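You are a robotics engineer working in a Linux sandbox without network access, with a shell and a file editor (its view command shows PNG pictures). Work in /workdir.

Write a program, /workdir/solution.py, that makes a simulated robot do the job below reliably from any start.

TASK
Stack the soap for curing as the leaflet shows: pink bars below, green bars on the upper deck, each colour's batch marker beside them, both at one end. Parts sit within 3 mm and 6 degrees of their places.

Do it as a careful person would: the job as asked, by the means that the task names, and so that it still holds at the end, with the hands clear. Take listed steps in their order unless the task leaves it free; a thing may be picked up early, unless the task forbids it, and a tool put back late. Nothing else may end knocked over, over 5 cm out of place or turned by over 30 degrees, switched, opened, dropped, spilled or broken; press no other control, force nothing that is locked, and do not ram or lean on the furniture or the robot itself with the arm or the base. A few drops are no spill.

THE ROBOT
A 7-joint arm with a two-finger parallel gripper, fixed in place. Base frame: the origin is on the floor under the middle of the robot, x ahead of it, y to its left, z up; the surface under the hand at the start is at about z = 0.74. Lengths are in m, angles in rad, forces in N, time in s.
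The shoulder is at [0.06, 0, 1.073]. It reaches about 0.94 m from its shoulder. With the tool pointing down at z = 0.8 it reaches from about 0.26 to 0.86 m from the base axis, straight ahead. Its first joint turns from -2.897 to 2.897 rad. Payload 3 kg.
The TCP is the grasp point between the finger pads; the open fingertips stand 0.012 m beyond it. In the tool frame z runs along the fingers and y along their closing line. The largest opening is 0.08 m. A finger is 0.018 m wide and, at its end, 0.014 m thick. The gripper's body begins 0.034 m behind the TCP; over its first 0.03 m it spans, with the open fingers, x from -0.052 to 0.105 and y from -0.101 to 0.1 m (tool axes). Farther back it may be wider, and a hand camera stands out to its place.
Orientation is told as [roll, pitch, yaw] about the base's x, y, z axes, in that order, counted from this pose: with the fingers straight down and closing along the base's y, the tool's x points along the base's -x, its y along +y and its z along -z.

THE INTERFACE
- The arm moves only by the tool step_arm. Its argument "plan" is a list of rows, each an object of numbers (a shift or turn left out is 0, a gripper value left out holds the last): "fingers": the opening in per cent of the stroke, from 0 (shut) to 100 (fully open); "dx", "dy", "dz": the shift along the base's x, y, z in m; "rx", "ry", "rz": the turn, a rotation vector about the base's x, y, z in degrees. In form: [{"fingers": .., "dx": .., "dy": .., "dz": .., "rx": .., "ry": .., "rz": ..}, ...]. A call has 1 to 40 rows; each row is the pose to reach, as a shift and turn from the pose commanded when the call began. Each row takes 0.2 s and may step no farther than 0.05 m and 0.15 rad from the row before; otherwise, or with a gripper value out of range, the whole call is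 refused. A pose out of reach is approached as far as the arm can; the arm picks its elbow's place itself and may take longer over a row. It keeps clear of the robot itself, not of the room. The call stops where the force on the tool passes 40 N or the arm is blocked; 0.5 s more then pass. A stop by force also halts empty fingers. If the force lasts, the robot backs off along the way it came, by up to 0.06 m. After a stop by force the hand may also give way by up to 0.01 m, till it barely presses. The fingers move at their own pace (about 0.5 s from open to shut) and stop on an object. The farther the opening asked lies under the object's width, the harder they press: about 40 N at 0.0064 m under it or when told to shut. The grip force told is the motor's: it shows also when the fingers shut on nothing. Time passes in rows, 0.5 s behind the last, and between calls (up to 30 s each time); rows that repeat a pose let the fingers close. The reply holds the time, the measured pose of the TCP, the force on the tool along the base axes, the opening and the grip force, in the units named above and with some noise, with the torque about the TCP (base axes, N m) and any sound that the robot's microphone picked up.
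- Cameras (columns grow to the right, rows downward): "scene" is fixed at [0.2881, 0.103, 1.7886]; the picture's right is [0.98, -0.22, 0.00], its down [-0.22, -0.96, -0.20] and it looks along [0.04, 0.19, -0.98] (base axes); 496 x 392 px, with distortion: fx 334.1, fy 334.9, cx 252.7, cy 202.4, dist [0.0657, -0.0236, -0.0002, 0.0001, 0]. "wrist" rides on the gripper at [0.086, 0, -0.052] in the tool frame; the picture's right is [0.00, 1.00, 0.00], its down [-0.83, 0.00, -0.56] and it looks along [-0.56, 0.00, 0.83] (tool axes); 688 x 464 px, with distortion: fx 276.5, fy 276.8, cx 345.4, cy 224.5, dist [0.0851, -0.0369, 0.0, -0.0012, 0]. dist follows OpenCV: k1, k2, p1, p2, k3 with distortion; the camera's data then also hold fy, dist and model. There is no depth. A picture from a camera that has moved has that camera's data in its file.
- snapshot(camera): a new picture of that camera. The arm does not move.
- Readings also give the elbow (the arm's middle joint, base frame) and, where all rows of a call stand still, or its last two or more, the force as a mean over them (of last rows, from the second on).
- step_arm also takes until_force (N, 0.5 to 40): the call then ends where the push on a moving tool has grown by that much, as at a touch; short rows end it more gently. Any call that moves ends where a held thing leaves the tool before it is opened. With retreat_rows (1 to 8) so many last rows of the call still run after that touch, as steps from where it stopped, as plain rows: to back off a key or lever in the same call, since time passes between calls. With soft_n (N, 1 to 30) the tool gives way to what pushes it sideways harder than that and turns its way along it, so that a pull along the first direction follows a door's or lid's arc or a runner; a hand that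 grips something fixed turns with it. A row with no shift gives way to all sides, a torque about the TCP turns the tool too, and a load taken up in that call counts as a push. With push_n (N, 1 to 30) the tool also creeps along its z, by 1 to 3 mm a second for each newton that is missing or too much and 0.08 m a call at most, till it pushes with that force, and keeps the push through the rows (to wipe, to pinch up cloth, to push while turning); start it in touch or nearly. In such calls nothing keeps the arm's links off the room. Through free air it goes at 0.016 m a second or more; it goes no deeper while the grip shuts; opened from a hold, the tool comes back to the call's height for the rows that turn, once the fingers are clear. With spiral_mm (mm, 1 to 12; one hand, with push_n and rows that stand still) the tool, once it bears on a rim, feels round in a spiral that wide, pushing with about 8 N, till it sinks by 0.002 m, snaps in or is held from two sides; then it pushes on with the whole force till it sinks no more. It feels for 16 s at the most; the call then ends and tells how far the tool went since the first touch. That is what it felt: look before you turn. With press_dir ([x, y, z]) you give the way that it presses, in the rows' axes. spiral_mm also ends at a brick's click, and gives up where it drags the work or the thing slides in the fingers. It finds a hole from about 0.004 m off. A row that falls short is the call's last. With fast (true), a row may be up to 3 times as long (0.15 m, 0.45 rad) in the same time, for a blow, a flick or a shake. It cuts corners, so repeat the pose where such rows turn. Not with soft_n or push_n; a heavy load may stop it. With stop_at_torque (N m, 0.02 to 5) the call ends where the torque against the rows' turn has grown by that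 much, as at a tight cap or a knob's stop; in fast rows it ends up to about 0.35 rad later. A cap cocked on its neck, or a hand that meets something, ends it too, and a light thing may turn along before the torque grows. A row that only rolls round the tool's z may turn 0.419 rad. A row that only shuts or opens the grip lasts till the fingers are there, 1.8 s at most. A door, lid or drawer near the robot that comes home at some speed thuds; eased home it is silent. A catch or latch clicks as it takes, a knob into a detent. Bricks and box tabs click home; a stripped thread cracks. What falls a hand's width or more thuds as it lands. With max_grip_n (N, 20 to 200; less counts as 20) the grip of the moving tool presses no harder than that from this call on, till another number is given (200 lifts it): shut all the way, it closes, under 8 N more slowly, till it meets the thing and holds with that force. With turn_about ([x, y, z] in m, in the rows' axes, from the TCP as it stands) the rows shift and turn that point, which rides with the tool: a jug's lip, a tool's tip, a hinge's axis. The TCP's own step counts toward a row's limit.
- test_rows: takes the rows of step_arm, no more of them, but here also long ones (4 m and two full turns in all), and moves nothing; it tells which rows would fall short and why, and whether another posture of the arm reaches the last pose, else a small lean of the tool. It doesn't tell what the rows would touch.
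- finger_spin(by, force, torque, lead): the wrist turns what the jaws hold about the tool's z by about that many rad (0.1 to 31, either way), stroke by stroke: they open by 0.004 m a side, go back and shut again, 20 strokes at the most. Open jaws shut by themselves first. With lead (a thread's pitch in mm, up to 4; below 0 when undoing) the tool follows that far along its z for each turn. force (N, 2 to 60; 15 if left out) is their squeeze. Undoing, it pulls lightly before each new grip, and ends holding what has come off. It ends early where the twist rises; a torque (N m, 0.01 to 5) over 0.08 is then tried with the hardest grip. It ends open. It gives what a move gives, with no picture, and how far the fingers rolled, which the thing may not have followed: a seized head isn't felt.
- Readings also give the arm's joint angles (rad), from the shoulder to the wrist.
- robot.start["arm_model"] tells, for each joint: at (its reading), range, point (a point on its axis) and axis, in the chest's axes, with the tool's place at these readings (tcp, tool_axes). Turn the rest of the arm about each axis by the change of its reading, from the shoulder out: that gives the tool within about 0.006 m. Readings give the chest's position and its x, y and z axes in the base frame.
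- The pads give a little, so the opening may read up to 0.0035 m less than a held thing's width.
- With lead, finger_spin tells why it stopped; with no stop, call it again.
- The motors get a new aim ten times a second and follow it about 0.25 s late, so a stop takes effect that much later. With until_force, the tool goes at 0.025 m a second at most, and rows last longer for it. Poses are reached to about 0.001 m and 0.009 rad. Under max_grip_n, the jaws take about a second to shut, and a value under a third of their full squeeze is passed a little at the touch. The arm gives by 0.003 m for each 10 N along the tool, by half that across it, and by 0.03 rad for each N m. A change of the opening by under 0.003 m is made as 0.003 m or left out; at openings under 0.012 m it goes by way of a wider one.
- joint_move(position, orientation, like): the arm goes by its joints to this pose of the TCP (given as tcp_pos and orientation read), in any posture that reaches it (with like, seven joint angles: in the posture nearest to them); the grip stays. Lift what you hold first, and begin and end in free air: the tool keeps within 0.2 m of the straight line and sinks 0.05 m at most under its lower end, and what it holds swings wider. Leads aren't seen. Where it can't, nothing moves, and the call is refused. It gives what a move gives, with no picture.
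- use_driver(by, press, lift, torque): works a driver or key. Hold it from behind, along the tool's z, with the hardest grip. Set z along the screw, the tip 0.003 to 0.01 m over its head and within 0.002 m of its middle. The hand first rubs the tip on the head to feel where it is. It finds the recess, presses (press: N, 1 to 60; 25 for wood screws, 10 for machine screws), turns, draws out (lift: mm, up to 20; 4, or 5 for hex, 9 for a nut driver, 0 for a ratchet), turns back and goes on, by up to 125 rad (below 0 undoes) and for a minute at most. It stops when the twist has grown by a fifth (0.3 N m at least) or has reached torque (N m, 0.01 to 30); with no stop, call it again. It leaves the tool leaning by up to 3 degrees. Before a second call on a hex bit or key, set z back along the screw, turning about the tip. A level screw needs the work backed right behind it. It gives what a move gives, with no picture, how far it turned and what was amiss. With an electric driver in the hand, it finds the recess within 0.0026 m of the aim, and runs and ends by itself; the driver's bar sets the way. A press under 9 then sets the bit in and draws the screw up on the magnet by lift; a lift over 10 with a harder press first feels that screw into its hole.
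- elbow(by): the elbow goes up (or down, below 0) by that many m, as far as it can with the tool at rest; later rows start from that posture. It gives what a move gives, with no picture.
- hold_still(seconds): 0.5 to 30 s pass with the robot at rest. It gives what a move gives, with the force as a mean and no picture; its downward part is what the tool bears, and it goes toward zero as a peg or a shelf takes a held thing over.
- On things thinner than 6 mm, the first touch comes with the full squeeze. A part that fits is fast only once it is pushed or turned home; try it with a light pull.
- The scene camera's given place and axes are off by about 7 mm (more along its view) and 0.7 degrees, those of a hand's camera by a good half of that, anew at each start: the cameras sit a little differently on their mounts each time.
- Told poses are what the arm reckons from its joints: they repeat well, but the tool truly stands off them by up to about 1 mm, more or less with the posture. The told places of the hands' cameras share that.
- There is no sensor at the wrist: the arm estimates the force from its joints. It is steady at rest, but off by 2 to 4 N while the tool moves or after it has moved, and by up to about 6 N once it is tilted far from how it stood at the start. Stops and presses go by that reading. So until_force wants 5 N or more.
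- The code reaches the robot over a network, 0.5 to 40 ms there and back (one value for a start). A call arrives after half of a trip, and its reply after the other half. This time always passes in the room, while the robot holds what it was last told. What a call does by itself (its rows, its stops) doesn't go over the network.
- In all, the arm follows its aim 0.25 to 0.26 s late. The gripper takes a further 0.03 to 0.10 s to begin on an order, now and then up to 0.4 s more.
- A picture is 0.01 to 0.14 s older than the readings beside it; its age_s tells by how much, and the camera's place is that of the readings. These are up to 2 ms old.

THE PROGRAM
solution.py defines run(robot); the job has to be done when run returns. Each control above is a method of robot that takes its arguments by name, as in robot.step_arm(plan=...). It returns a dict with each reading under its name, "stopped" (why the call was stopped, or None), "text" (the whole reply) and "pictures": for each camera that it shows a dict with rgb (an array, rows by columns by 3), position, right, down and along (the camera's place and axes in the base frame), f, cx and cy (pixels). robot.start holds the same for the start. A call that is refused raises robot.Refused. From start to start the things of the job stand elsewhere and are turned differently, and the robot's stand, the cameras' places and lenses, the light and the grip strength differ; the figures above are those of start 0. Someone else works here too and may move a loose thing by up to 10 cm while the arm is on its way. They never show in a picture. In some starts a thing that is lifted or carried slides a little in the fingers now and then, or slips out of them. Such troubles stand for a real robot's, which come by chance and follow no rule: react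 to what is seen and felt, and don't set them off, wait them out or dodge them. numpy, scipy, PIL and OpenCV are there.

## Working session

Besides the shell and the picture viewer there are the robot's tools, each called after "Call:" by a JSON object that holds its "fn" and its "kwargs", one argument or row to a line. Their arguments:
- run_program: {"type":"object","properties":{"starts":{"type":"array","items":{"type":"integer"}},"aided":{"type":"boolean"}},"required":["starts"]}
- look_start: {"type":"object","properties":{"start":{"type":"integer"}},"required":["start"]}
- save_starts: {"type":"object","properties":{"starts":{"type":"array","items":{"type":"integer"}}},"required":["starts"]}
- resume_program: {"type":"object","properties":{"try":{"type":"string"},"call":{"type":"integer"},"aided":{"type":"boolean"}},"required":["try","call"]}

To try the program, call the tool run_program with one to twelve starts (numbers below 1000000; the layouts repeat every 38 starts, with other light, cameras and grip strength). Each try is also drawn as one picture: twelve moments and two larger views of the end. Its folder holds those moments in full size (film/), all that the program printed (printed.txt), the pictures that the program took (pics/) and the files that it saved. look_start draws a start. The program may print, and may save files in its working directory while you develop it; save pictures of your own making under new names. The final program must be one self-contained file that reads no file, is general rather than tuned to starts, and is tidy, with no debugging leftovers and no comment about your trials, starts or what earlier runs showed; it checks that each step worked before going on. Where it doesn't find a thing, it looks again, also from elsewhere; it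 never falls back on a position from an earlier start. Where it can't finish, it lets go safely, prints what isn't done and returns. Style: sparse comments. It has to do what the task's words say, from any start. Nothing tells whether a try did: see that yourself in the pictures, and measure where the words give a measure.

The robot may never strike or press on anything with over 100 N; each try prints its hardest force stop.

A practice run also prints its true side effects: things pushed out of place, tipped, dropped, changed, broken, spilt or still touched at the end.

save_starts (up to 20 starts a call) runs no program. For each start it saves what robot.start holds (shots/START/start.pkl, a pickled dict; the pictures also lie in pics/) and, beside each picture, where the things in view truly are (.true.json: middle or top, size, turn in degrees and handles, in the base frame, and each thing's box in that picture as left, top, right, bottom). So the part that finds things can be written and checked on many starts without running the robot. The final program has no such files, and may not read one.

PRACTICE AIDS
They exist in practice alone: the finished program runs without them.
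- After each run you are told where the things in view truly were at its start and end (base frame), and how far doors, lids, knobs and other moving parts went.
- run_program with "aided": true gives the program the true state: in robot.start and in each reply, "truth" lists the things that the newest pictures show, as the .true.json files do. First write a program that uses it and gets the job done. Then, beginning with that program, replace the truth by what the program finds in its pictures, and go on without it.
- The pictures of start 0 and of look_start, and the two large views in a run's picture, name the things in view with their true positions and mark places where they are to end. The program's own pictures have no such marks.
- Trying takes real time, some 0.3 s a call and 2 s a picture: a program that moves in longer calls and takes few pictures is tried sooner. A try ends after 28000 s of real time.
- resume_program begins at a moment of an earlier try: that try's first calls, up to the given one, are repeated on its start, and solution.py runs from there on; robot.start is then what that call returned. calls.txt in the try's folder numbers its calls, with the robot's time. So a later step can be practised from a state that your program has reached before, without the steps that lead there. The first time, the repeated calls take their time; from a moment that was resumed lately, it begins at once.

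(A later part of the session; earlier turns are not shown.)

```bash
cd /workdir; cat src/b_fit.py src/b_detect.py
```

```text
# ---------------------------------------------------------------- fitting shapes to pictures

def seen_edges(view, thing, others):
    """A thing's visible edge points: places, pixels, inward normals there, how squarely each shows, silhouette flags."""
    points, along, inward, rim = thing.shape.outline(apply(inv(thing.T), view.eye))
    keep = view.sees(apply(thing.T, points), [thing, *others])
    points, along, inward, rim = points[keep], along[keep], inward[keep], rim[keep]
    uv, ahead, inside = (view.project(apply(thing.T, points + d)) for d in (0, 1e-4 * along, 1e-3 * inward))
    length = norm(ahead - uv) + 1e-9
    normal = (ahead - uv)[:, ::-1] * (1, -1) / length[:, None]
    normal *= np.where(((inside - uv) * normal).sum(1) < 0, -1, 1)[:, None]
    return points, uv, normal, length * norm(apply(thing.T, points) - view.eye) / (1e-4 * view.f[0]), rim


def edge_matches(view, thing, others, reach):
    """Pairs a thing's visible edge points with colour edges: points, normals, matched pixels, weights, silhouette flags."""
    points, uv, normal, square, rim = seen_edges(view, thing, others)
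    if len(points) < 6:
        return None
    if not len(thing.shape.holes):
        rim = rim & np.isinf(thing.entry(view.eye, view.rays(uv - 1.5 * normal)))
    pixels = np.maximum(1.2, reach * view.f[0] / norm(apply(thing.T, points) - view.eye))[:, None]
    s = np.arange(-np.ceil(pixels.max()) - 2.5, np.ceil(pixels.max()) + 2.6, 0.5)
    line = uv[:, None] + s[:, None] * normal[:, None]
    colour, like, free = sample(view.smooth, line, cv2.INTER_CUBIC), view.likeness(thing, line), sample(view.frame, line)
    change = norm(colour[:, 2:] - colour[:, :-2])
    here, before, after = change[:, 3:-3], change[:, 2:-4], change[:, 4:-2]
    inner, outer, s = like[:, 8:], like[:, :-8], s[4:-4]
    fits = np.where(rim[:, None], (0.1 + inner) * (1 - 0.6 * outer), 0.4 * np.minimum(inner, outer))
    strength = np.minimum(here / (colour[:, 4:-4].mean(-1) + 25), 0.45) * fits * (here >= before) * (here > after)
    strength *= (abs(s) <= pixels + 0.3) * (free[:, 4:-4] > 0.99)
    rows = np.arange(len(uv))
    best = rows, (strength * np.exp(-0.7 * (s / pixels) ** 2)).argmax(1)
    offset = s[best[1]] + 0.25 * np.clip((after[best] - before[best]) / (2 * here[best] - before[best] - after[best] + 1e-6), -1, 1)
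    weight = ramp(strength[best], 0.01, 0.12) * ramp(square, 0.2, 0.5)
    return points, normal, uv + offset[:, None] * normal, weight, rim & (square > 0.4)


def fit(thing, views, others, freedom, reaches=(0.004, 0.002, 0.001), frame=None, telling=None):
    """Moves a thing onto its edges in the pictures and returns the share of its outline that meets an edge.

    `freedom` tells how far it may plausibly shift and turn along the axes of `frame` (default: level, at its middle).
    With `telling`, one of these axes, the edges that tell the shift along it count most.
    """
    frame = shift(*thing.centre) if frame is None else frame
    local, freedom = inv(frame) @ thing.T, np.array(freedom, float)
    axes = np.diag(freedom)[freedom > 0]
    x = np.zeros(len(axes))

    def errors(x):
        T = frame @ step(x @ axes) @ local
        return np.concatenate([((view.project(apply(T, m[0])) - m[2]) * m[1]).sum(1) for view, m in matches])

    for reach in reaches:
        matches = [(view, m) for view in views for m in [edge_matches(view, thing, others, reach)] if m]
        if not matches:
            return 0.0
        weight, rim = (np.concatenate([m[k] for _, m in matches]) for k in (3, 4))
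        pixel = np.concatenate([np.full(len(m[0]), norm(thing.centre - view.eye) / view.f[0]) for view, m in matches])
        now = errors(x)
        J = np.array([(errors(x + d) - now) / 1e-3 for d in 1e-3 * np.eye(len(x))]).reshape(len(x), len(now)).T
        start, left = x, now
        for width in (0.6, 0.4, 0.25, 0.25):
            w = 0.25 * weight / (1 + (left / np.maximum(0.5, width * reach / pixel)) ** 2) ** 2
            x = start - np.linalg.solve(J.T @ (w[:, None] * J) + np.eye(len(x)), J.T @ (w * now) + start)
            left = now + J @ (x - start)
        thing.T = frame @ step(x @ axes) @ local
    met = ramp(weight, 0, 0.5) * (abs(left) < np.maximum(0.9, 0.0006 / pixel))
    share = rim * (1 if telling is None else 0.1 + (J[:, telling] * pixel / freedom[telling]) ** 2 * 3)
    return met @ share / (share.sum() + 5)


def refit(thing, views, others, freedom, offsets, frame=None):
    """Like `fit`, but from several offsets along the axes of `frame`, keeping the best."""
    frame = shift(*thing.centre) if frame is None else frame
    tries = [thing.at(frame @ step(d) @ inv(frame) @ thing.T) for d in offsets]
    supports = [fit(t, views, others, freedom, frame=frame) for t in tries]
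    k = int(np.argmax(supports))
    thing.T = tries[k].T
    return supports[k]


def contrast(thing, view, others, way):
    """How much more of its colour shows just inside a thing's outline than just outside, above all across a direction."""
    points, uv, normal, _, rim = seen_edges(view, thing, others)
    if len(points) < 6:
        return 0.0
    rate = ((view.project(apply(thing.T, points) + 1e-3 * way) - uv) * normal).sum(1)
    inner, outer = (uv[:, None] + s * np.array([3, 5, 7])[:, None] * normal[:, None] for s in (1, -1))
    weight = rim * (0.1 + abs(rate)) * np.isinf(thing.entry(view.eye, view.rays(outer[:, 0])))
    weight *= sample(view.free if thing.kind == "post" else view.frame, outer).min(1)
    return (view.likeness(thing, inner) - view.likeness(thing, outer)).mean(1) @ weight / (weight.sum() + 1)


def find_slide(thing, view, others):
    """The pose to which a held thing has slid, mostly downward. Changes too small or too unsure to tell are left out."""
    down = -view.tool[2, :3]
    frame = view.tool @ turn(y=np.arctan2(down[0], down[2]))
    slender = thing.kind == "post"
    freedom = (0.001, 0.0007, 0.01, 0.005, 0.005 if slender else 0.03, 0.05 if thing.kind == "marker" else 0.003)

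    def attempt(offset):
        trial = thing.at(frame @ step(offset) @ inv(frame) @ thing.T)
        support = fit(trial, [view], others, freedom, frame=frame, telling=2) + contrast(trial, view, others, frame[:3, 2])
        change = inv(frame) @ trial.T @ inv(thing.T) @ frame
        d = np.r_[change[:3, 3], rotvec(change)]
        oddness = (15 * abs(d[0]) + 0.6 * abs(d[4]) + 30 * max(0, -d[2] - 0.002)) * (1 + slender)
        return support / 2 - min(0.25, oddness), support / 2, d

    tries = [attempt((0, 0, z, 0, 0, 0)) for z in np.arange(0, 0.04 if slender else 0.026, 0.002)]
    for _ in range(4):
        best = max(tries, key=lambda t: t[0])
        tries += [attempt(best[2] + (s * x, 0, s * z, 0, s * a, 0)) for s in (-1, 1)
                  for x, z, a in ((0.003, 0, 0), (0, 0.002, 0), (0, 0, 0.08), (0, 0, 0.2))]
        if max(t[0] for t in tries) < best[0] + 0.01:
            break
    score, support, d = max(tries, key=lambda t: t[0])
    log("load", thing, first=tries[0][1], sup=support, d=1000 * d[:3], r=d[3:] / DEG)
    pivoted = abs(d[0]) > 0.004 or abs(d[4]) > 2 * DEG
    d = d * (1 if pivoted else 0.5 * (thing.kind == "bar"), 0, abs(d[2]) > 0.0022, 0, pivoted, abs(d[5]) > DEG)
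    return frame @ step(d) @ inv(frame) @ thing.T if support > 0.5 or score > tries[0][0] + 0.2 else thing.T


def ridge_evidence(bar, views, others):
    """Positive if the outline of a bar's top shows the ridges, negative if it is straight."""
    ys, zs, evidence = np.arange(-0.0395, 0.04, 0.001), np.arange(0.062, 0.0711, 0.00025), 0.0
    for view, x in itertools.product(views, (-0.013, 0.013)):
        sheet = apply(bar.T, [[(x, y, z) for y in ys] for z in zs])
        uv = view.project(sheet)
        free = view.sees(sheet[-1], others) & np.isinf(bar.entry(view.eye, sheet[-1] - view.eye)) & (sheet[-1, :, 2] > TABLE + 0.005)
        if free.mean() > 0.8:
            colours = sample(view.smooth, uv, cv2.INTER_CUBIC)
            heights = zs[2:-2][norm(colours[4:] - colours[:-4]).argmax(0)].reshape(4, 20)
            left, crest, right = (np.median(heights[:, k:k + 4], 1) for k in (0, 8, 16))
            rise = crest - (left + right) / 2
            bumps = (abs(left - right) < 0.0008) * (abs(rise - 0.0012) < 0.0018) * (2 * ramp(rise, 0.0002, 0.0009) - 1)
            across, along = uv[-1, 40] - uv[0, 40], uv[0, 41] - uv[0, 39]
            evidence += ramp(abs(np.linalg.det([across, along])) / norm(along), 3.5, 6) * bumps.mean()
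    return evidence


def right_way_up(bar, views, others):
    """A bar's pose, turned over if its ridges are on the other side."""
    other = bar.at(bar.T @ shift(z=0.066) @ turn(y=np.pi))
    fit(other, views, others, ON_TABLE, (0.002, 0.001))
    log("ridges", bar, a=ridge_evidence(bar, views, others), b=ridge_evidence(other, views, others))
    return max(bar, other, key=lambda t: ridge_evidence(t, views, others) + 0.3 * t.upright).T


def filling(thing, views, others):
    """How much of a thing shows its colour where it should, and how much of it is in view (1 for a whole view)."""
    points = apply(thing.T, thing.shape.body)
    values = [view.likeness(thing, view.project(points[view.sees(points, others, thing.entry(view.eye, points - view.eye))]))
              for view in views]
    values = np.concatenate(values)
    return values.sum() / max(len(values), 1), len(values) / len(points)


ON_TABLE = (0.01, 0.01, 0, 0, 0, 0.2)
LOOSE = (0.01, 0.01, 0.01, 0.2, 0.2, 0.2)
NUDGES = 0.003 * np.array([(x, y, 0, 0, 0, 0) for x, y in ((0, 0), (1, 0), (-1, 0), (0, 1), (0, -1))])


# ---------------------------------------------------------------- finding the other things

# Resting poses on the table, the handiest first, each with the height at which it is looked for.
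RESTS = {
    "bar": [(shift(), 0.0655), (shift(0, 0.033, 0.044) @ turn(x=90 * DEG), 0.088), (shift(-0.033, 0, 0.013) @ turn(y=90 * DEG), 0.026)],
    "marker": [(shift(), 0.051), (shift(-0.025, 0, 0.0105) @ turn(y=95 * DEG), 0.0125)],
    "post": [(shift(z=0.003), 0.095), (shift(-0.06, 0, 0.009) @ turn(y=90 * DEG), 0.010)],
    "holder": [(shift(), HOLDER_HEIGHT)],
    "base": [(shift(z=BASE_HEIGHT), BASE_HEIGHT)],
    "deck": [(shift(z=DECK_HEIGHT), DECK_HEIGHT)],
}


def level_map(views, probe, grid, known):
    """How well the views agree that each point of a level grid has the probe's colour, known things left aside."""
    total, count = np.zeros(grid.shape[:2]), np.zeros(grid.shape[:2])
    for view in views:
        free = view.free.copy()
        for thing in known:
            for solid in thing.shape.solids:
                corners = apply(thing.T, solid.corners)
                if corners[:, 2].max() > grid[0, 0, 2] - 0.004:
                    view.paint(free, np.c_[corners[:, :2], np.maximum(corners[:, 2], grid[0, 0, 2])], 0)
        uv = view.project(grid)
        sight = view.eye - grid
        weight = sample(free, uv) * ramp(sight[..., 2] / norm(sight), 0.25, 0.5)
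        total += weight * view.likeness(probe, uv)
        count += weight
    return total / (count + 0.05)


def candidates(views, kind, colour, rest, table, known, count):
    T, level = rest
    probe = Thing(kind, colour, T)
    grid = level_grid(table.T[:2, 3], 0.5, TABLE + level, 0.002)
    image = ramp(level_map(views, probe, grid, known), 0.3, 0.9).astype(np.float32)

    def pattern(x, y):
        gap = probe.distance(np.c_[x.ravel(), y.ravel(), np.full(x.size, level - 0.003)]).reshape(x.shape)
        inside = gap < 0
        distance = cv2.distanceTransform((~inside).astype(np.uint8), cv2.DIST_L2, 3) * 0.002
        ring = (distance > 0.003) & (distance < 0.011)
        return inside / inside.sum() - 0.8 * ring / ring.sum()

    upright = T[2, 2] > 0.9
    yaws = np.arange(0, 1 if kind == "post" and upright else 360 if kind == "marker" and not upright else 180, 5) * DEG
    reach = 0.025 if kind == "post" and upright else probe.shape.radius + 0.012
    return [(score, probe.at(shift(x, y, TABLE) @ turn(z=yaw) @ T))
            for score, x, y, yaw in best_matches(image * table.holds(grid, -0.04), grid, pattern, reach, yaws, count, 0.02)
            if score > 0.25 and table.holds((x, y, TABLE), -0.01)]


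def find_leaflet(views, base):
    def pattern(x, y):
        sheet = (abs(x) < 0.208) & (abs(y - 0.012) < 0.008)
        before = (abs(x) < 0.208) & (abs(y + 0.010) < 0.006)
        beside = (abs(abs(x) - 0.228) < 0.010) & (abs(y - 0.012) < 0.012)
        return sheet / sheet.sum() - 0.5 * before / before.sum() - 0.5 * beside / beside.sum()

    leaflet = Thing("leaflet", "white", np.eye(4))
    grid = level_grid(apply(base.T, (0, 0.12, 0)), 0.36, TABLE, 0.003)
    image = level_map(views, leaflet, grid, []).astype(np.float32)
    (score, x, y, yaw), = best_matches(image, grid, pattern, 0.25, heading(base.T) + np.arange(-40, 41) * DEG, 1, 0)
    leaflet.T = shift(x, y, TABLE) @ turn(z=yaw)
    return leaflet if score > 0.45 else None


class Table:
    """The blue top, with y pointing the leaflet's way."""

    half = np.array([0.394, 0.309])

    def __init__(self, views, leaflet):
        def pattern(x, y):
            edge = np.maximum(abs(x) - self.half[0], abs(y) - self.half[1])
            return -np.sign(edge) * (abs(edge) < 0.02)

        grid = level_grid(leaflet.T[:2, 3], 0.65, TABLE, 0.005)
        image = level_map(views, Thing("holder", "blue", np.eye(4)), grid, []).astype(np.float32)
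        (_, x, y, yaw), = best_matches(image, grid, pattern, 0.48, heading(leaflet.T) + np.arange(-12, 13) * DEG, 1, 0)
        self.T = shift(x, y, TABLE) @ turn(z=yaw)

    def margin(self, points):
        return (self.half - abs(apply(inv(self.T), points)[..., :2])).min(-1)

    def holds(self, points, margin=0.0):
        return self.margin(points) > margin


def unexplained(view, probe, known):
    """+1 where the probe's colour shows and no known thing accounts for it, -1 where the probe can't be, else 0."""
    alike, tall = 1 - view.free, np.zeros_like(view.free)
    for thing in known:
        for solid in thing.shape.solids:
            corners = apply(thing.T, solid.swollen)
            if thing.colour in (probe.colour, "white") or (thing.colour, probe.colour) == ("brown", "wood"):
                view.paint(alike, corners, 1)
            elif corners[:, 2].max() > TABLE + 0.04:
                view.paint(tall, corners, 1)
    own = ramp(view.like[probe.colour], 0.3, 0.8) * (1 - alike)
    if len(probe.shape.holes):
        own = cv2.morphologyEx(own, cv2.MORPH_CLOSE, cv2.getStructuringElement(cv2.MORPH_ELLIPSE, (41, 41)))
    other = ramp(view.likeness(probe, np.indices(own.shape)[::-1].transpose(1, 2, 0)), 0.5, 0.1) * (1 - alike) * (1 - tall)
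    return (own - other * (1 - own)).astype(np.float32)


def fit_block(half, point, eyes, rays, depths, weights):
    """The pose near a point of a block that meets as many rays of positive weight, and as few others, as can be."""
    rng, count = np.random.default_rng(0), 900
    R, t = Rotation.random(count, rng).as_matrix(), point + rng.normal(0, 0.3 * norm(half), (count, 3))
    for scale in 0.72 ** np.arange(12):
        t[:, 2] = np.maximum(t[:, 2], TABLE + abs(R[:, 2]) @ half)
        start = ((eyes @ R) - (t[:, None] @ R)).astype(np.float32)
        rate = 1 / ((rays @ R).astype(np.float32) + 1e-9)
        middle, span = -start * rate, half.astype(np.float32) * abs(rate)
        first = (middle - span).max(-1)
        score = (first < np.minimum((middle + span).min(-1), depths)) @ weights
        best = np.argsort(-score)[:int(6 + 50 * scale)]
        parents = np.resize(best, count if scale > 0.3 else count // 2)
        noise = scale * rng.normal(0, 1, (len(parents), 6)) * (np.arange(len(parents)) >= len(best))[:, None]
        R, t = R[parents] @ Rotation.from_rotvec(0.3 * noise[:, 3:]).as_matrix(), t[parents] + 0.008 * noise[:, :3]
    T = shift(*t[0])
    T[:3, :3] = R[0]
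    return T


def tumbled(views, probe, known, table):
    """Possible poses of a thing that lies askew or on top of others."""
    maps = [unexplained(view, probe, known) for view in views]
    grid = np.vstack([level_grid(table.T[:2, 3], 0.5, TABLE + z, 0.007) for z in np.arange(0.008, 0.22, 0.01)])
    votes = sum(sample(cv2.blur(image, (5, 5)), view.project(grid)) for view, image in zip(views, maps)) * table.holds(grid, -0.02)
    box = np.c_[probe.shape.low, probe.shape.high] if len(probe.shape.holes) else probe.shape.boxes[0]
    half = (box[:, 1] - box[:, 0]) / 2
    for _ in range(4):
        point = grid[np.unravel_index(votes.argmax(), votes.shape)]
        near = norm(grid - point) < norm(half)
        if votes.max() < 1.2:
            break
        point = np.average(grid[near], 0, ramp(votes[near], 0.6 * votes.max(), votes.max()))
        votes[near] = 0
        eyes, rays, weights = [], [], []
        for view, image in zip(views, maps):
            disc = level_grid((0, 0), 1, 0, 0.1).reshape(-1, 3)
            uv = view.project(point + (1.2 * norm(half) + 0.015) * disc[norm(disc) < 1] @ view.T[:3, :3].T)
            weight = sample(image, uv)
            if (weight > 0.5).sum() > 2:
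                rays.append(view.rays(uv[weight != 0]))
                weights.append(weight[weight != 0])
                eyes.append(np.tile(view.eye, (len(rays[-1]), 1)))
        if len(rays) < 2:
            continue
        depths = np.concatenate([np.min([t.entry(eye[0], r) for t in known], 0) for eye, r in zip(eyes, rays)])
        T = fit_block(half, point, np.vstack(eyes), np.vstack(rays), depths + 0.002, np.concatenate(weights))
        for flip in (np.eye(4), turn(x=np.pi)):
            thing = probe.at(T @ flip @ shift(*-box.mean(1)))
            fit(thing, views, known, LOOSE, (0.008, 0.004))
            along = np.eye(6)[half.argmax()] * (0.003 + 0.03 * half.max())
            refit(thing, views, known, LOOSE, [k * along for k in (0, -1, 1)], thing.T @ shift(*thing.shape.centre))
            if thing.kind == "post":
                thing.T = thing.T @ turn(z=np.arctan2(thing.T[2, 1], thing.T[2, 0]) + np.pi)
            yield thing


def can_rest(thing, known):
    """Whether a thing touches another or stands firmly on the table."""
    cloud = thing.cloud
    feet = cloud[cloud[:, 2] < TABLE + 0.004, :2].astype(np.float32)
    return (any(t.distance(cloud).min() < 0.004 for t in known)
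            or len(feet) > 2 and cv2.pointPolygonTest(cv2.convexHull(feet), tuple(thing.centre[:2]), True) > -0.003)


def sure(thing, support):
    return support > (0.67 if len(thing.shape.holes) else 0.5)


def search(views, wanted, known, table, attempts=range(4)):
    """Looks for things, given as (kind, colour), besides the known ones. Returns each found with whether it was plain to see.

    The attempts go from standing things (0) to lying ones (1) and to any pose (from 2 on).
    """
    wanted, found = list(wanted), {}
    for attempt in attempts:
        taken = known + list(found)
        offers = sorted((offer for kind, colour in set(wanted) for rest in RESTS[kind][:3 if attempt else 1]
                         for offer in candidates(views, kind, colour, rest, table, taken, wanted.count((kind, colour)) + 2)),
                        key=lambda offer: -offer[0])
        likely, rated = [], []
        for score, thing in offers:
            if score > 0.5 and not any(thing.overlaps(t) for t in taken + likely):
                likely.append(thing)
        if attempt > 1:
            offers += [(0, thing) for sort in set(wanted) for thing in tumbled(views, Thing(*sort, None), taken, table)
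                       if can_rest(thing, taken + [t for t in likely if not t.overlaps(thing)])]
        for score, thing in offers:
            if not any(thing.overlaps(t) for t in taken):
                others = taken + [t for t in likely if t is not thing and not t.overlaps(thing)]
                support = fit(thing, views, others, ON_TABLE)
                if attempt and score and support > 0.25:
                    support = refit(thing, views, others, ON_TABLE, 2 * NUDGES)
                fill, seen = filling(thing, views, others)
                if attempt:
                    log("offer", thing, at=1000 * thing.centre, z=thing.T[2, :3], score=score, sup=support, fill=fill, seen=seen)
                passable = attempt > 1 and support > (0.3 if thing.kind == "bar" else 0.4)
                if (sure(thing, support) or passable) and fill > 0.45 and seen > 0.6:
                    rated.append((support * fill + 0.04 * bool(score), thing))
        for _, thing in sorted(rated, key=lambda r: -r[0]):
            if thing.sort in wanted and not any(thing.overlaps(t) for t in known + list(found)):
                wanted.remove(thing.sort)
                found[thing] = attempt == 0
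        if not wanted:
            break
    return found


def stray_area(view, things, spot, reach=0.2):
    """How much pink or green that belongs to no known thing shows round a spot."""
    area = 0.0
    for colour in ("pink", "green"):
        known = 1 - view.free
        for thing in things:
            if thing.colour in (colour, "white"):
                for solid in thing.shape.solids:
                    view.paint(known, apply(thing.T, solid.swollen), 1)
        v, u = np.nonzero(cv2.erode(((view.like[colour] > 0.7) & (known == 0) & (view.smooth.max(-1) > 50)).astype(np.uint8), np.ones((5, 5))))
        if len(u):
            points = view.on_level(np.c_[u, v], max(spot[2], TABLE + 0.03))
            area += ((norm(points - view.eye) / view.f[0]) ** 2)[norm(points - spot) < reach].sum()
    return area
```

```bash
cd /workdir; cat src/c_arm.py src/d_plan.py
```

```text
# ---------------------------------------------------------------- the arm

FOLDED = 0.517


def read_pose(reply):
    T = shift(*reply["tcp_pos"])
    T[:3, :3] = Rotation.from_euler("xyz", reply["orientation"]).as_matrix()
    return T @ DOWN


class Kinematics:
    def __init__(self, start):
        model = start["arm_model"]
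        chest = np.array(start["chest position"])
        self.at, self.range = np.array(model["at"]), np.array(model["range"])
        self.points = np.array(model["point"]) + chest
        self.axes = np.array(model["axis"]) / norm(model["axis"])[:, None]
        self.shoulder = self.points[0]
        self.tool = read_pose(start)
        wrist = apply(inv(self.tool), self.points[5])
        self.wrist_back, self.wrist_aside = -wrist[2], norm(wrist[:2])
        self.length = norm(self.points[3] - self.shoulder) + norm(self.points[5] - self.points[3])

    def slack(self, tools):
        """By how much the arm would be short of straight at each tool pose."""
        to = tools[..., :3, 3] - self.wrist_back * tools[..., :3, 2] - self.shoulder
        along = (to * tools[..., :3, 2]).sum(-1)
        return self.length - np.hypot(along, np.sqrt((to ** 2).sum(-1) - along ** 2) - self.wrist_aside)

    def forward(self, q):
        R, t, points, axes = np.eye(3), np.zeros(3), [], []
        for point, axis, angle in zip(self.points, self.axes, q - self.at):
            points.append(R @ point + t)
            axes.append(R @ axis)
            R = R @ cv2.Rodrigues(axis * angle)[0]
            t = points[-1] - R @ point
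        T = shift(*t)
        T[:3, :3] = R
        return T @ self.tool, np.array(points), np.array(axes)

    def split(self, T):
        """The tool's yaw, unwrapped to suit the last joint's range, and its lean in the yawed frame."""
        R = T @ DOWN
        w = Rotation.from_matrix(R[:3, :3]).as_quat()
        yaw = 2 * np.arctan2(w[2], w[3])
        middle = self.bearing(T) - self.range[6].mean()
        return middle + wrap(yaw - middle), rotvec(turn(z=-yaw) @ R)

    def bearing(self, T):
        return np.arctan2(T[1, 3] - self.shoulder[1], T[0, 3] - self.shoulder[0])

    def solve(self, T):
        """Joint places and axes of an elbow-up posture for a tool pose, or None where it is out of comfortable reach."""
        if not 0.001 < self.slack(T) < FOLDED:
            return None
        bearing = self.bearing(T)
        q = np.array([bearing, 0.3, 0, 1.9, 0, 0.9, bearing - self.split(T)[0]])
        low = np.maximum(self.range[:, 0] + 0.12, (-9, -9, -1.0, 0.55, -2.2, -9, -9))
        high = np.minimum(self.range[:, 1] - (0.12, 0.12, 0.12, -0.2, 0.12, 0.2, 0.12), (9, 9, 1.0, 9, 2.2, 9, 9))
        ease = np.array([1, 1, 0.1, 1, 1, 1, 1])
        for _ in range(30):
            now, points, axes = self.forward(q)
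            error = np.r_[T[:3, 3] - now[:3, 3], 0.3 * cv2.Rodrigues(T[:3, :3] @ now[:3, :3].T)[0][:, 0]]
            if norm(error) < 7e-4:
                return points, axes
            J, weights = np.c_[np.cross(axes, now[:3, 3] - points), 0.3 * axes].T, ease
            for _ in range(2):
                move = weights * J.T.dot(np.linalg.solve(J * weights @ J.T + 1e-4 * np.eye(6), error))
                weights = ease * ~((q <= low) & (move < 0) | (q >= high) & (move > 0))
            q = np.clip(q + move / max(1, abs(move).max() / 0.5), low, high)
        return None

    def blend(self, A, B, shares):
        """The tool's turns at shares of the way from A to B, going round the way that the last joint allows."""
        (yaw_a, lean_a), (yaw_b, lean_b) = self.split(A), self.split(B)
        return [turn(z=yaw_a + k * (yaw_b - yaw_a)) @ turn(*(lean_a + k * (lean_b - lean_a))) @ DOWN for k in shares]

    def sweep(self, A, B):
        (yaw_a, lean_a), (yaw_b, lean_b) = self.split(A), self.split(B)
        return np.hypot(yaw_b - yaw_a, norm(lean_b - lean_a))

    def between(self, A, B, stride=0.045, angle=0.13, least=1):
        """Poses from A (left out) to B."""
        way = B[:3, 3] - A[:3, 3]
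        n = max(least, int(np.ceil(max(norm(way) / stride, self.sweep(A, B) / angle))))
        shares = np.arange(1, n + 1) / n
        return [shift(*(A[:3, 3] + k * way)) @ R for k, R in zip(shares, self.blend(A, B, shares))]


class Arm:
    def __init__(self, robot):
        self.robot = robot
        self.kinematics = Kinematics(robot.start)
        self.reply = robot.start
        self.aim = self.T

    @property
    def T(self):
        return read_pose(self.reply)

    @property
    def width(self):
        return self.reply["width"]

    def follow(self, poses, opening=None, **options):
        """Runs through the poses, one to a row. Returns why the arm stopped early, or None."""
        for k in range(0, len(poses), 20):
            part, rows = poses[k:k + 20], []
            for T in part:
                values = np.r_[T[:3, 3] - self.aim[:3, 3], rotvec(T @ inv(self.aim)) / DEG]
                rows.append(dict(zip(("dx", "dy", "dz", "rx", "ry", "rz"), map(float, values))))
                if opening is not None:
                    rows[-1]["fingers"] = float(np.clip(opening / 0.0008, 0, 100))
            try:
                self.reply = self.robot.step_arm(plan=rows, **options)
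            except self.robot.Refused as refusal:
                return str(refusal)
            # The commanded pose isn't told: it is tracked from the rows and, in free air, pulled toward the readings.
            error = inv(part[-1]) @ self.T
            distance, angle = apart(part[-1], self.T)
            if self.reply["stopped"] or distance > 0.008 or angle > 0.05:
                self.aim = self.T
                return self.reply["stopped"] or "out of reach"
            pull = 0 if options else 1 if distance > 0.002 or angle > 0.02 else 0.25
            self.aim = part[-1] @ step(pull * np.r_[error[:3, 3], rotvec(error)])
            if "leant on" in self.reply["text"]:
                return "the arm leant on something"
        return None

    def lift_elbow(self):
        posture = self.kinematics.solve(self.T)
        if posture and norm(posture[0][3] - self.reply["elbow"]) > 0.03:
            try:
                self.reply = self.robot.elbow(by=0.2)
            except self.robot.Refused:
                pass

    def move(self, *goals, stride=0.045, rest=0, **options):
        poses = [self.aim]
        for goal in goals:
            poses += self.kinematics.between(poses[-1], goal, stride)
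        return self.follow(poses[1:] + poses[-1:] * rest, **options)

    def grip(self, opening):
        aim = self.aim
        self.follow([aim], opening)
        self.aim = aim


# ---------------------------------------------------------------- clearance, grasps and routes

AMPLE, TIGHT = 0.025, 0.004
CORNERS = np.array(list(itertools.product((0, 1), repeat=3)))


def box_points(boxes, spacing):
    return np.array([p for spans in boxes for p in itertools.product(*(np.linspace(a, b, 2 + int((b - a) / spacing)) for a, b in spans))])


HAND_CORE = np.array([(*p, 1) for spans in hand_boxes(0)[10:] + (0.007, -0.007)
                      for p in itertools.product(*(np.linspace(a, b, 2 + int((b - a) / 0.03)) for a, b in spans[:2]), spans[2, 1:])])


def box_gaps(points, boxes):
    near = points[((points > boxes[..., 0].min(0) - AMPLE) & (points < boxes[..., 1].max(0) + AMPLE)).all(1)]
    outside = np.maximum(np.maximum(boxes[:, None, :, 0] - near, near - boxes[:, None, :, 1]), 0)
    return np.sqrt((outside ** 2).sum(-1).min(1, initial=AMPLE ** 2))


# The tool's pose in the thing's frame and the room that the thing takes between the fingers, before and after they shut.
Grasp = namedtuple("Grasp", "before span after width cost")


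class Place:
    """Where a thing can stand: equally good poses on a support, into which it sinks by `depth`."""

    def __init__(self, support, pose, depth, yaws=(0, 180), wants=None, cost=0.0):
        self.support, self.depth, self.wants, self.cost = support, depth, wants, cost
        self.poses = [pose @ turn(z=a * DEG) for a in yaws]

    @property
    def point(self):
        return (self.support.T @ self.poses[0])[:3, 3]


class Move(namedtuple("Move", "cost thing grasp place pose")):
    @property
    def goal(self):
        return self.place.support.T @ self.pose


def either(*values):
    return sorted({s * v for v in values for s in (-1, 1)}, key=abs)


def grasps(kind):
    """All ways of holding a kind of thing. A standing marker may be met askew: fingers on its faces straighten it."""
    sides, all_round, square, ways = (90, -90), range(-180, 180, 15), [(0, 0)], []
    if kind == "bar":
        for y, z in itertools.product(either(0, 0.012, 0.024, 0.035), (0.007, 0.020, 0.033, 0.0455, 0.0585)):
            shallow = min(0.044 - abs(y), z, 0.0655 - z) < 0.015
            ways.append((shift(0, y, z), sides, all_round, square, 0.026, 1.2 * shallow))
        ways += [(shift(x, y, 0.033) @ turn(y=90 * DEG), sides, all_round, square, 0.066, 0.5)
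                 for x in (-0.005, 0.005) for y in (0, -0.02, 0.02, -0.032, 0.032)]
    elif kind == "marker":
        leaning, lying = either(0, 10, *range(20, 71, 5)), either(*range(40, 76, 5), 95)
        for y, z in [(0, 0.038)] + [(y, 0.043) for y in either(0, 0.011, 0.019)]:
            askew = list(itertools.product(either(0, 15, 30, 42) if abs(y) < 0.015 else either(0, 15), either(0, 16, 28)))
            ways.append((shift(0, y, z), sides, leaning, askew, 0.012, 40 * abs(y) + 60 * (z - 0.034)))
        for x, z in itertools.product(either(0, 0.008), (0.034, 0.040, 0.046)):
            askew = list(itertools.product(either(0, 10), either(0, 10)))
            ways.append((shift(x, 0, z), (0, 180), leaning, askew, 0.044, 80 * abs(x) + 60 * (z - 0.034)))
        for x, z in itertools.product(either(0.006, 0.009), (0.040, 0.046)):
            ways.append((shift(x, 0, z), (0, 180), lying, square, 0.044, 80 * abs(x) + 60 * (z - 0.040)))
    elif kind == "post":
        ways += [(turn(z=a * DEG) @ shift(x, 0, 0.095), (0,), range(-90, 91, 15), square, 0.018, 100 * abs(x))
                 for x in (0, -0.0065, 0.0065) for a in range(0, 360, 30)]
    else:
        ways += [(shift(0, y, -0.0042), sides, (0,), square, 0.017, 100 * abs(y)) for y in either(0, 0.005)]
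        ways += [(shift(0, 0, -0.002), sides, either(10, 20), square, 0.017, 1)]
    found = []
    for T, yaws, pitches, askew, width, cost in ways:
        for yaw, pitch in itertools.product(yaws, pitches):
            across, down = T @ turn(z=yaw * DEG), DOWN @ turn(y=pitch * DEG)
            if box_gaps(apply(inv(across @ down), SHAPES[kind].cloud[::3]), hand_boxes(width)[10:]).min() > 0.006:
                for twist, roll in askew:
                    before = across @ turn(z=twist * DEG) @ turn(x=roll * DEG) @ down
                    span = 2 * abs(apply(inv(before), SHAPES[kind].solids[0].corners)[:, 1]).max() if twist or roll else width
                    extra = (0.5 + abs(twist) / 20) * bool(twist) + (roll / 11) ** 2
                    found.append(Grasp(before, span, across @ down if extra else before, width, cost + extra))
    return found


GRASPS = {kind: grasps(kind) for kind in ("bar", "marker", "post", "deck")}


class Space:
    """The free room among things, above the table and before the wall behind it."""

    def __init__(self, things, table, kinematics, barred=()):
        self.things, self.clouds = things, [t.cloud for t in things]
        self.bounds = np.array([(c.min(0), c.max(0)) for c in self.clouds]).reshape(-1, 2, 3)
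        self.table, self.kinematics, self.barred = table, kinematics, barred
        self.rated = {}
        self.relief, cloud = np.full((200, 200), TABLE + 0.007), np.vstack(self.clouds)
        np.maximum.at(self.relief, self.cells(cloud), cloud[:, 2])

    def cells(self, points):
        index = ((points - self.table.T[:3, 3]) / 0.008 + 100).astype(int).clip(0, 199)
        return index[..., 0], index[..., 1]

    def near(self, points, reach):
        low, high = points.min(0) - reach, points.max(0) + reach
        met = ((self.bounds[:, 0] < high) & (self.bounds[:, 1] > low)).all(1)
        cloud = np.vstack([c for c, m in zip(self.clouds, met) if m] + [np.zeros(3)])
        return cloud[cloud[:, 2] > low[2]]

    def gaps(self, T, boxes, floor=TABLE):
        corners = apply(T, boxes[:, np.arange(3), CORNERS])
        lowest = corners[..., 2].min(1)
        to_wall = self.table.half[1] + 0.015 - apply(inv(self.table.T), corners)[..., 1].max(1)
        return np.min([box_gaps(apply(inv(T), self.near(corners.reshape(-1, 3), AMPLE)), boxes), lowest - floor, to_wall], 0)

    def reaches(self, T):
        """Whether the arm can take this pose with its forearm and wrist clear."""
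        posture = self.kinematics.solve(T)
        if posture is None or any(d < 0.02 and a < 0.25 for d, a in (apart(T, B) for B in self.barred)):
            return False
        joints, axes = posture
        balls = [(joints[5] - s * axes[4], 0.08) for s in (0, 0.08, 0.16, 0.24, 0.32)] + [(joints[6], 0.07)]
        # The forearm bulges to one side.
        balls += [(joints[5] - s * axes[4] + 0.08 * axes[5], 0.066) for s in (0, 0.06, 0.12, 0.17)]
        return all(p[2] - r > TABLE and (norm(self.near(p[None], r) - p) > r).all() for p, r in balls)

    def room(self, T, width, thing):
        """The room left when coming down to a tool pose round a thing, and the opening that leaves most."""
        body, own, room = hand_boxes(0)[10:], thing.cloud[::2], AMPLE
        poses = [backed(T, rise) for rise in (0, 0.015, 0.035, 0.06)]
        for P in poses:
            room = min(room, self.gaps(P, body).min())
            if room < TIGHT:
                return room, None
        room = min(room, *(box_gaps(apply(inv(P), own), body).min() + 0.003 for P in poses[:3]))
        options = [(min(extra / 2, *(self.gaps(P, hand_boxes(width + extra)[:10]).min() for P in poses[:3])) + 0.003, width + extra)
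                   for extra in (min(0.016, 0.08 - width), 0.010, 0.0045)]
        return min(room, max(options)[0]), max(options)[1]

    def rate(self, T, width, thing):
        """The cost of the narrowness round a tool pose, inf where the hand can't go there, and the opening to use."""
        key = (np.round(T, 4) + 0).tobytes(), width
        if key not in self.rated:
            room, opening = self.room(T, width, thing)
            fine = room >= TIGHT and self.reaches(T) and self.reaches(backed(T, 0.08))
            self.rated[key] = (max(0, 0.010 - room) / 0.004) ** 2 if fine else np.inf, opening
        return self.rated[key]

    def strain(self, tools, middles):
        """What leaning, stretching, turning the camera away and holding off the middle cost; inf where plainly blocked."""
        lean = np.arccos(np.clip(-tools[..., 2, 2], -1, 1))
        slack = self.kinematics.slack(tools)
        out = tools[..., :2, 3] - self.kinematics.shoulder[:2]
        side = tools[..., :2, 1]
        turned = np.arctan2(-(out * side).sum(-1), out[..., 0] * side[..., 1] - out[..., 1] * side[..., 0])
        cost = (lean / 0.55) ** 2 + ramp(slack, 0.012, 0) + (turned / 3) ** 2 + (norm(tools[..., :2, 3] - middles[..., :2]) / 0.04) ** 2
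        fine = (lean < 76 * DEG) & (abs(tools[..., 2, 1]) < 0.6) & (slack > 0.001) & (slack < FOLDED)
        core = (tools[fine, :3] @ HAND_CORE.T).transpose(0, 2, 1)
        fine[fine] = (core[..., 2] > self.relief[self.cells(core)]).all(1)
        return np.where(fine, cost, np.inf)

    def fits(self, thing, place, pose):
        there = thing.at(place.support.T @ pose)
        return not any(there.overlaps(t) for t in self.things if not t.done and t is not place.support)

    def move(self, thing, places, limit=np.inf, holding=None):
        """The cheapest way of bringing a thing to one of the places, or None."""
        targets = [(place, pose) for place in places for pose in place.poses if self.fits(thing, place, pose)]
        if not targets:
            return None
        standing = thing.upright and thing.T[2, 3] < TABLE + 0.002
        ways, best = [holding] if holding else [g for g in GRASPS[thing.kind] if standing or g.before is g.after], None
        first = np.array([g.cost for g in ways], float)
        if not holding:
            first += self.strain(thing.T @ np.array([g.before for g in ways]), thing.centre)
        goals = np.array([place.support.T @ pose for place, pose in targets])
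        middles = (goals @ np.append(thing.shape.centre, 1))[:, :3]
        for i in np.argsort(first):
            grasp = ways[i]
            if not first[i] < limit:
                break
            costs = first[i] + self.strain(goals @ grasp.after, middles) + [place.cost for place, _ in targets]
            if costs.min() < limit and not holding:
                costs += self.rate(thing.T @ grasp.before, grasp.span, thing)[0]
            for k in np.argsort(costs):
                if not costs[k] < limit:
                    break
                cost = costs[k] + self.rate(goals[k] @ grasp.after, grasp.width, thing.at(goals[k]))[0]
                if cost < limit:
                    limit, best = cost - 0.05, Move(cost, thing, grasp, *targets[k])
        return best

    def allows(self, move):
        grasp, thing = move.grasp, move.thing
        return (self.fits(thing, move.place, move.pose) and self.rate(thing.T @ grasp.before, grasp.span, thing)[0] < np.inf
                and self.rate(move.goal @ grasp.after, grasp.width, thing.at(move.goal))[0] < np.inf)

    def route(self, A, B, opening, load=None):
        """Rows from A up, across and down to B, for the hand and a load (its shape and its pose in the hand), or None."""
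        boxes, between = hand_boxes(opening), self.kinematics.between

        def gap(T, floor=TABLE, sag=0.0):
            hand = self.gaps(T, boxes, floor).min()
            return min(hand, self.gaps(shift(z=-sag) @ T @ load[1], load[0].boxes, floor).min()) if load else hand

        def in_front(T):
            return shift(*(-max(0, (inv(self.table.T) @ T)[1, 3] + 0.03) * self.table.T[:3, 1])) @ T

        def raised(T, height):
            return next(filter(self.reaches, (at_height(T, z) for z in np.arange(height, T[2, 3], -0.025))), T)

        halfway = between(A, B, 9, 9, 2)[0]
        centred = shift(*(apply(self.table.T, (0, -0.08, 0)) - halfway[:3, 3])) @ halfway
        for easing, height in itertools.product((9, 0.1), np.arange(max(A[2, 3], B[2, 3]), 1.25, 0.025)):
            ends = [raised(T, height) for T in (A, B)]
            gaps = np.array([gap(T, TABLE + 0.06, 0.008) for T in ends])
            if gaps.min() < (0.018 if easing > 1 else 0.003):
                continue
            if not all(gap(T) > 0.0005 for P, Q in zip((A, B), ends) for T in between(P, Q, 0.02)):
                continue

            def clear(T):
                return gap(T, TABLE + 0.06, 0.008) > min(0.018, *(gaps - 0.002 + easing * norm(np.array(ends)[:, :3, 3] - T[:3, 3])))

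            for vias in ([], [in_front(A), in_front(B)], [in_front(A), centred, in_front(B)]):
                stops = ends[:1] + [raised(T, height) for T in vias] + ends[1:]
                across = [T for P, Q in zip(stops, stops[1:]) for T in between(P, Q, 0.022, 0.1)]
                if all(clear(T) for T in across) and all(self.reaches(T) for T in across[::2]):
                    stops = [A] + stops + [B]
                    legs = [between(P, Q) for P, Q in zip(stops, stops[1:]) if max(apart(P, Q)) > 2e-4]
                    return [T for leg in legs for T in leg + leg[-1:]]
        return None

    def clear_heights(self, frame, spots, clouds):
        """For each cloud that rides with the tool, the lowest tool height at each spot (whole cells from a level frame)."""
        cell, half = 0.004, 300
        ground = apply(inv(self.table.T) @ frame, level_grid((0, 0), half * cell, 0, cell).swapaxes(0, 1))
        relief, cloud = np.where(ground[..., 1] > self.table.half[1], 2.0, TABLE), np.vstack(self.clouds)
        np.maximum.at(relief, tuple(np.round(apply(inv(frame), cloud)[:, :2] / cell + half).astype(int).T), cloud[:, 2])
        relief = cv2.dilate(relief, cv2.getStructuringElement(cv2.MORPH_ELLIPSE, (7, 7))).astype(np.float32)
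        flat, heights = np.array([len(relief), 1]), []
        for points in clouds:
            points = points[np.argsort(points[:, 2])] @ frame[:3, :3]
            offsets, lowest = np.unique(np.round(points[:, :2] / cell).astype(int) @ flat, return_index=True)
            under = relief.take(((spots + half) @ flat)[:, None] + offsets, mode="clip")
            heights.append((under - points[lowest, 2].astype(np.float32)).max(1))
        return np.array(heights, float)

    def low_route(self, A, B, opening, load):
        """Rows from A to B that keep a load low and away from the table's edges, where a fall does least harm, or None."""
        kinematics, boxes = self.kinematics, hand_boxes(opening)
        sweep = kinematics.sweep(A, B)
        shares = np.linspace(0, 1, 2 + int(sweep / 0.2))
        turns = np.array(kinematics.blend(A, B, shares))
        frame = shift(*B[:2, 3]) @ turn(z=np.arctan2(B[1, 1], B[0, 1]))
        cells = np.argwhere(np.ones((141, 141))) - 70
        spots = apply(frame, np.c_[0.012 * cells, np.zeros(len(cells))])
        cells, spots = (a[self.table.holds(spots, -0.02)] for a in (cells, spots))
        hand, body = box_points(boxes, 0.012), apply(load[1], load[0].cloud)
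        clouds = [np.vstack([apply(R, hand) - (0, 0, 0.018), apply(R, body) - (0, 0, 0.03)]) for R in turns]
        tools = np.repeat(turns[:, None], len(spots), 1)
        tools[..., :3, 3] = spots
        tools[..., 2, 3] = self.clear_heights(frame, 3 * cells, clouds)
        slack = kinematics.slack(tools)
        k, i = np.nonzero((slack > 0.003) & (slack < FOLDED - 0.005))
        if len(k) < 100:
            return None
        nodes, z = np.c_[k, cells[i]], tools[k, i, 2, 3]
        a, b = cKDTree(nodes).query_pairs(1.8, output_type="ndarray").T
        beside = z.copy()
        np.maximum.at(beside, np.r_[a, b], z[np.r_[b, a]])
        fall = (z + beside) / 2 + np.array([apply(R, body)[:, 2].min() for R in turns])[k] - TABLE
        risk = (1 + (fall / 0.04) ** 2) * (1 + 4 * ramp(self.table.margin(spots)[i] - 0.6 * fall, 0.06, 0))
        lengths = norm((nodes[a] - nodes[b]) * (0.03, 0.012, 0.012)) + abs(z[a] - z[b])
        graph = sparse.coo_matrix((lengths * (risk[a] + risk[b]), (a, b)), (len(z), len(z)))
        ends = [np.r_[n, (inv(frame) @ T)[:2, 3] / 0.012] for n, T in ((0, A), (len(turns) - 1, B))]
        path, last = [norm(nodes - ends[0]).argmin()], norm(nodes - ends[1]).argmin()
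        onward = sparse.csgraph.dijkstra(graph, False, last, True)[1]
        while onward[path[-1]] >= 0:
            path.append(onward[path[-1]])
        if norm(nodes[[path[0], path[-1]]] - ends).max() > 0.9:
            return None
        track = np.c_[shares[k], spots[i, :2], z][path[:1] + path + path[-1:]]
        track[:, 3] = ndimage.grey_closing(ndimage.maximum_filter1d(track[:, 3], 3), 11, mode="nearest")
        track[:, :3] = ndimage.gaussian_filter1d(track[:, :3], 1.2, 0, mode="nearest")
        track[[0, -1]] = [(n, *T[:2, 3], max(T[2, 3], track[-n, 3])) for n, T in ((0, A), (1, B))]
        moves = np.diff(track, axis=0)
        times = np.r_[0, np.cumsum(np.maximum(norm(moves[:, 1:]) / 0.03, abs(moves[:, 0]) * sweep / 0.12) + 1e-6)]

        def poses(count):
            values = np.array([np.interp(np.linspace(0, times[-1], count + 1), times, column) for column in track.T])
            return [shift(*p) @ R for p, R in zip(values[1:].T, kinematics.blend(A, B, values[0]))]

        def gap(T):
            return min(self.gaps(T, boxes).min(), self.gaps(T @ load[1], load[0].boxes).min())

        across, least = poses(int(times[-1]) + 1), min(0.008, gap(A), gap(B)) - 0.003
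        up, down = kinematics.between(A, across[0], 0.03), kinematics.between(across[-1], B, 0.03)
        if all(gap(T) > least for T in up + poses(2 * len(across)) + down) and all(self.reaches(T) for T in across):
            return up + across + across[-1:] + down + down[-1:]
        return None
```

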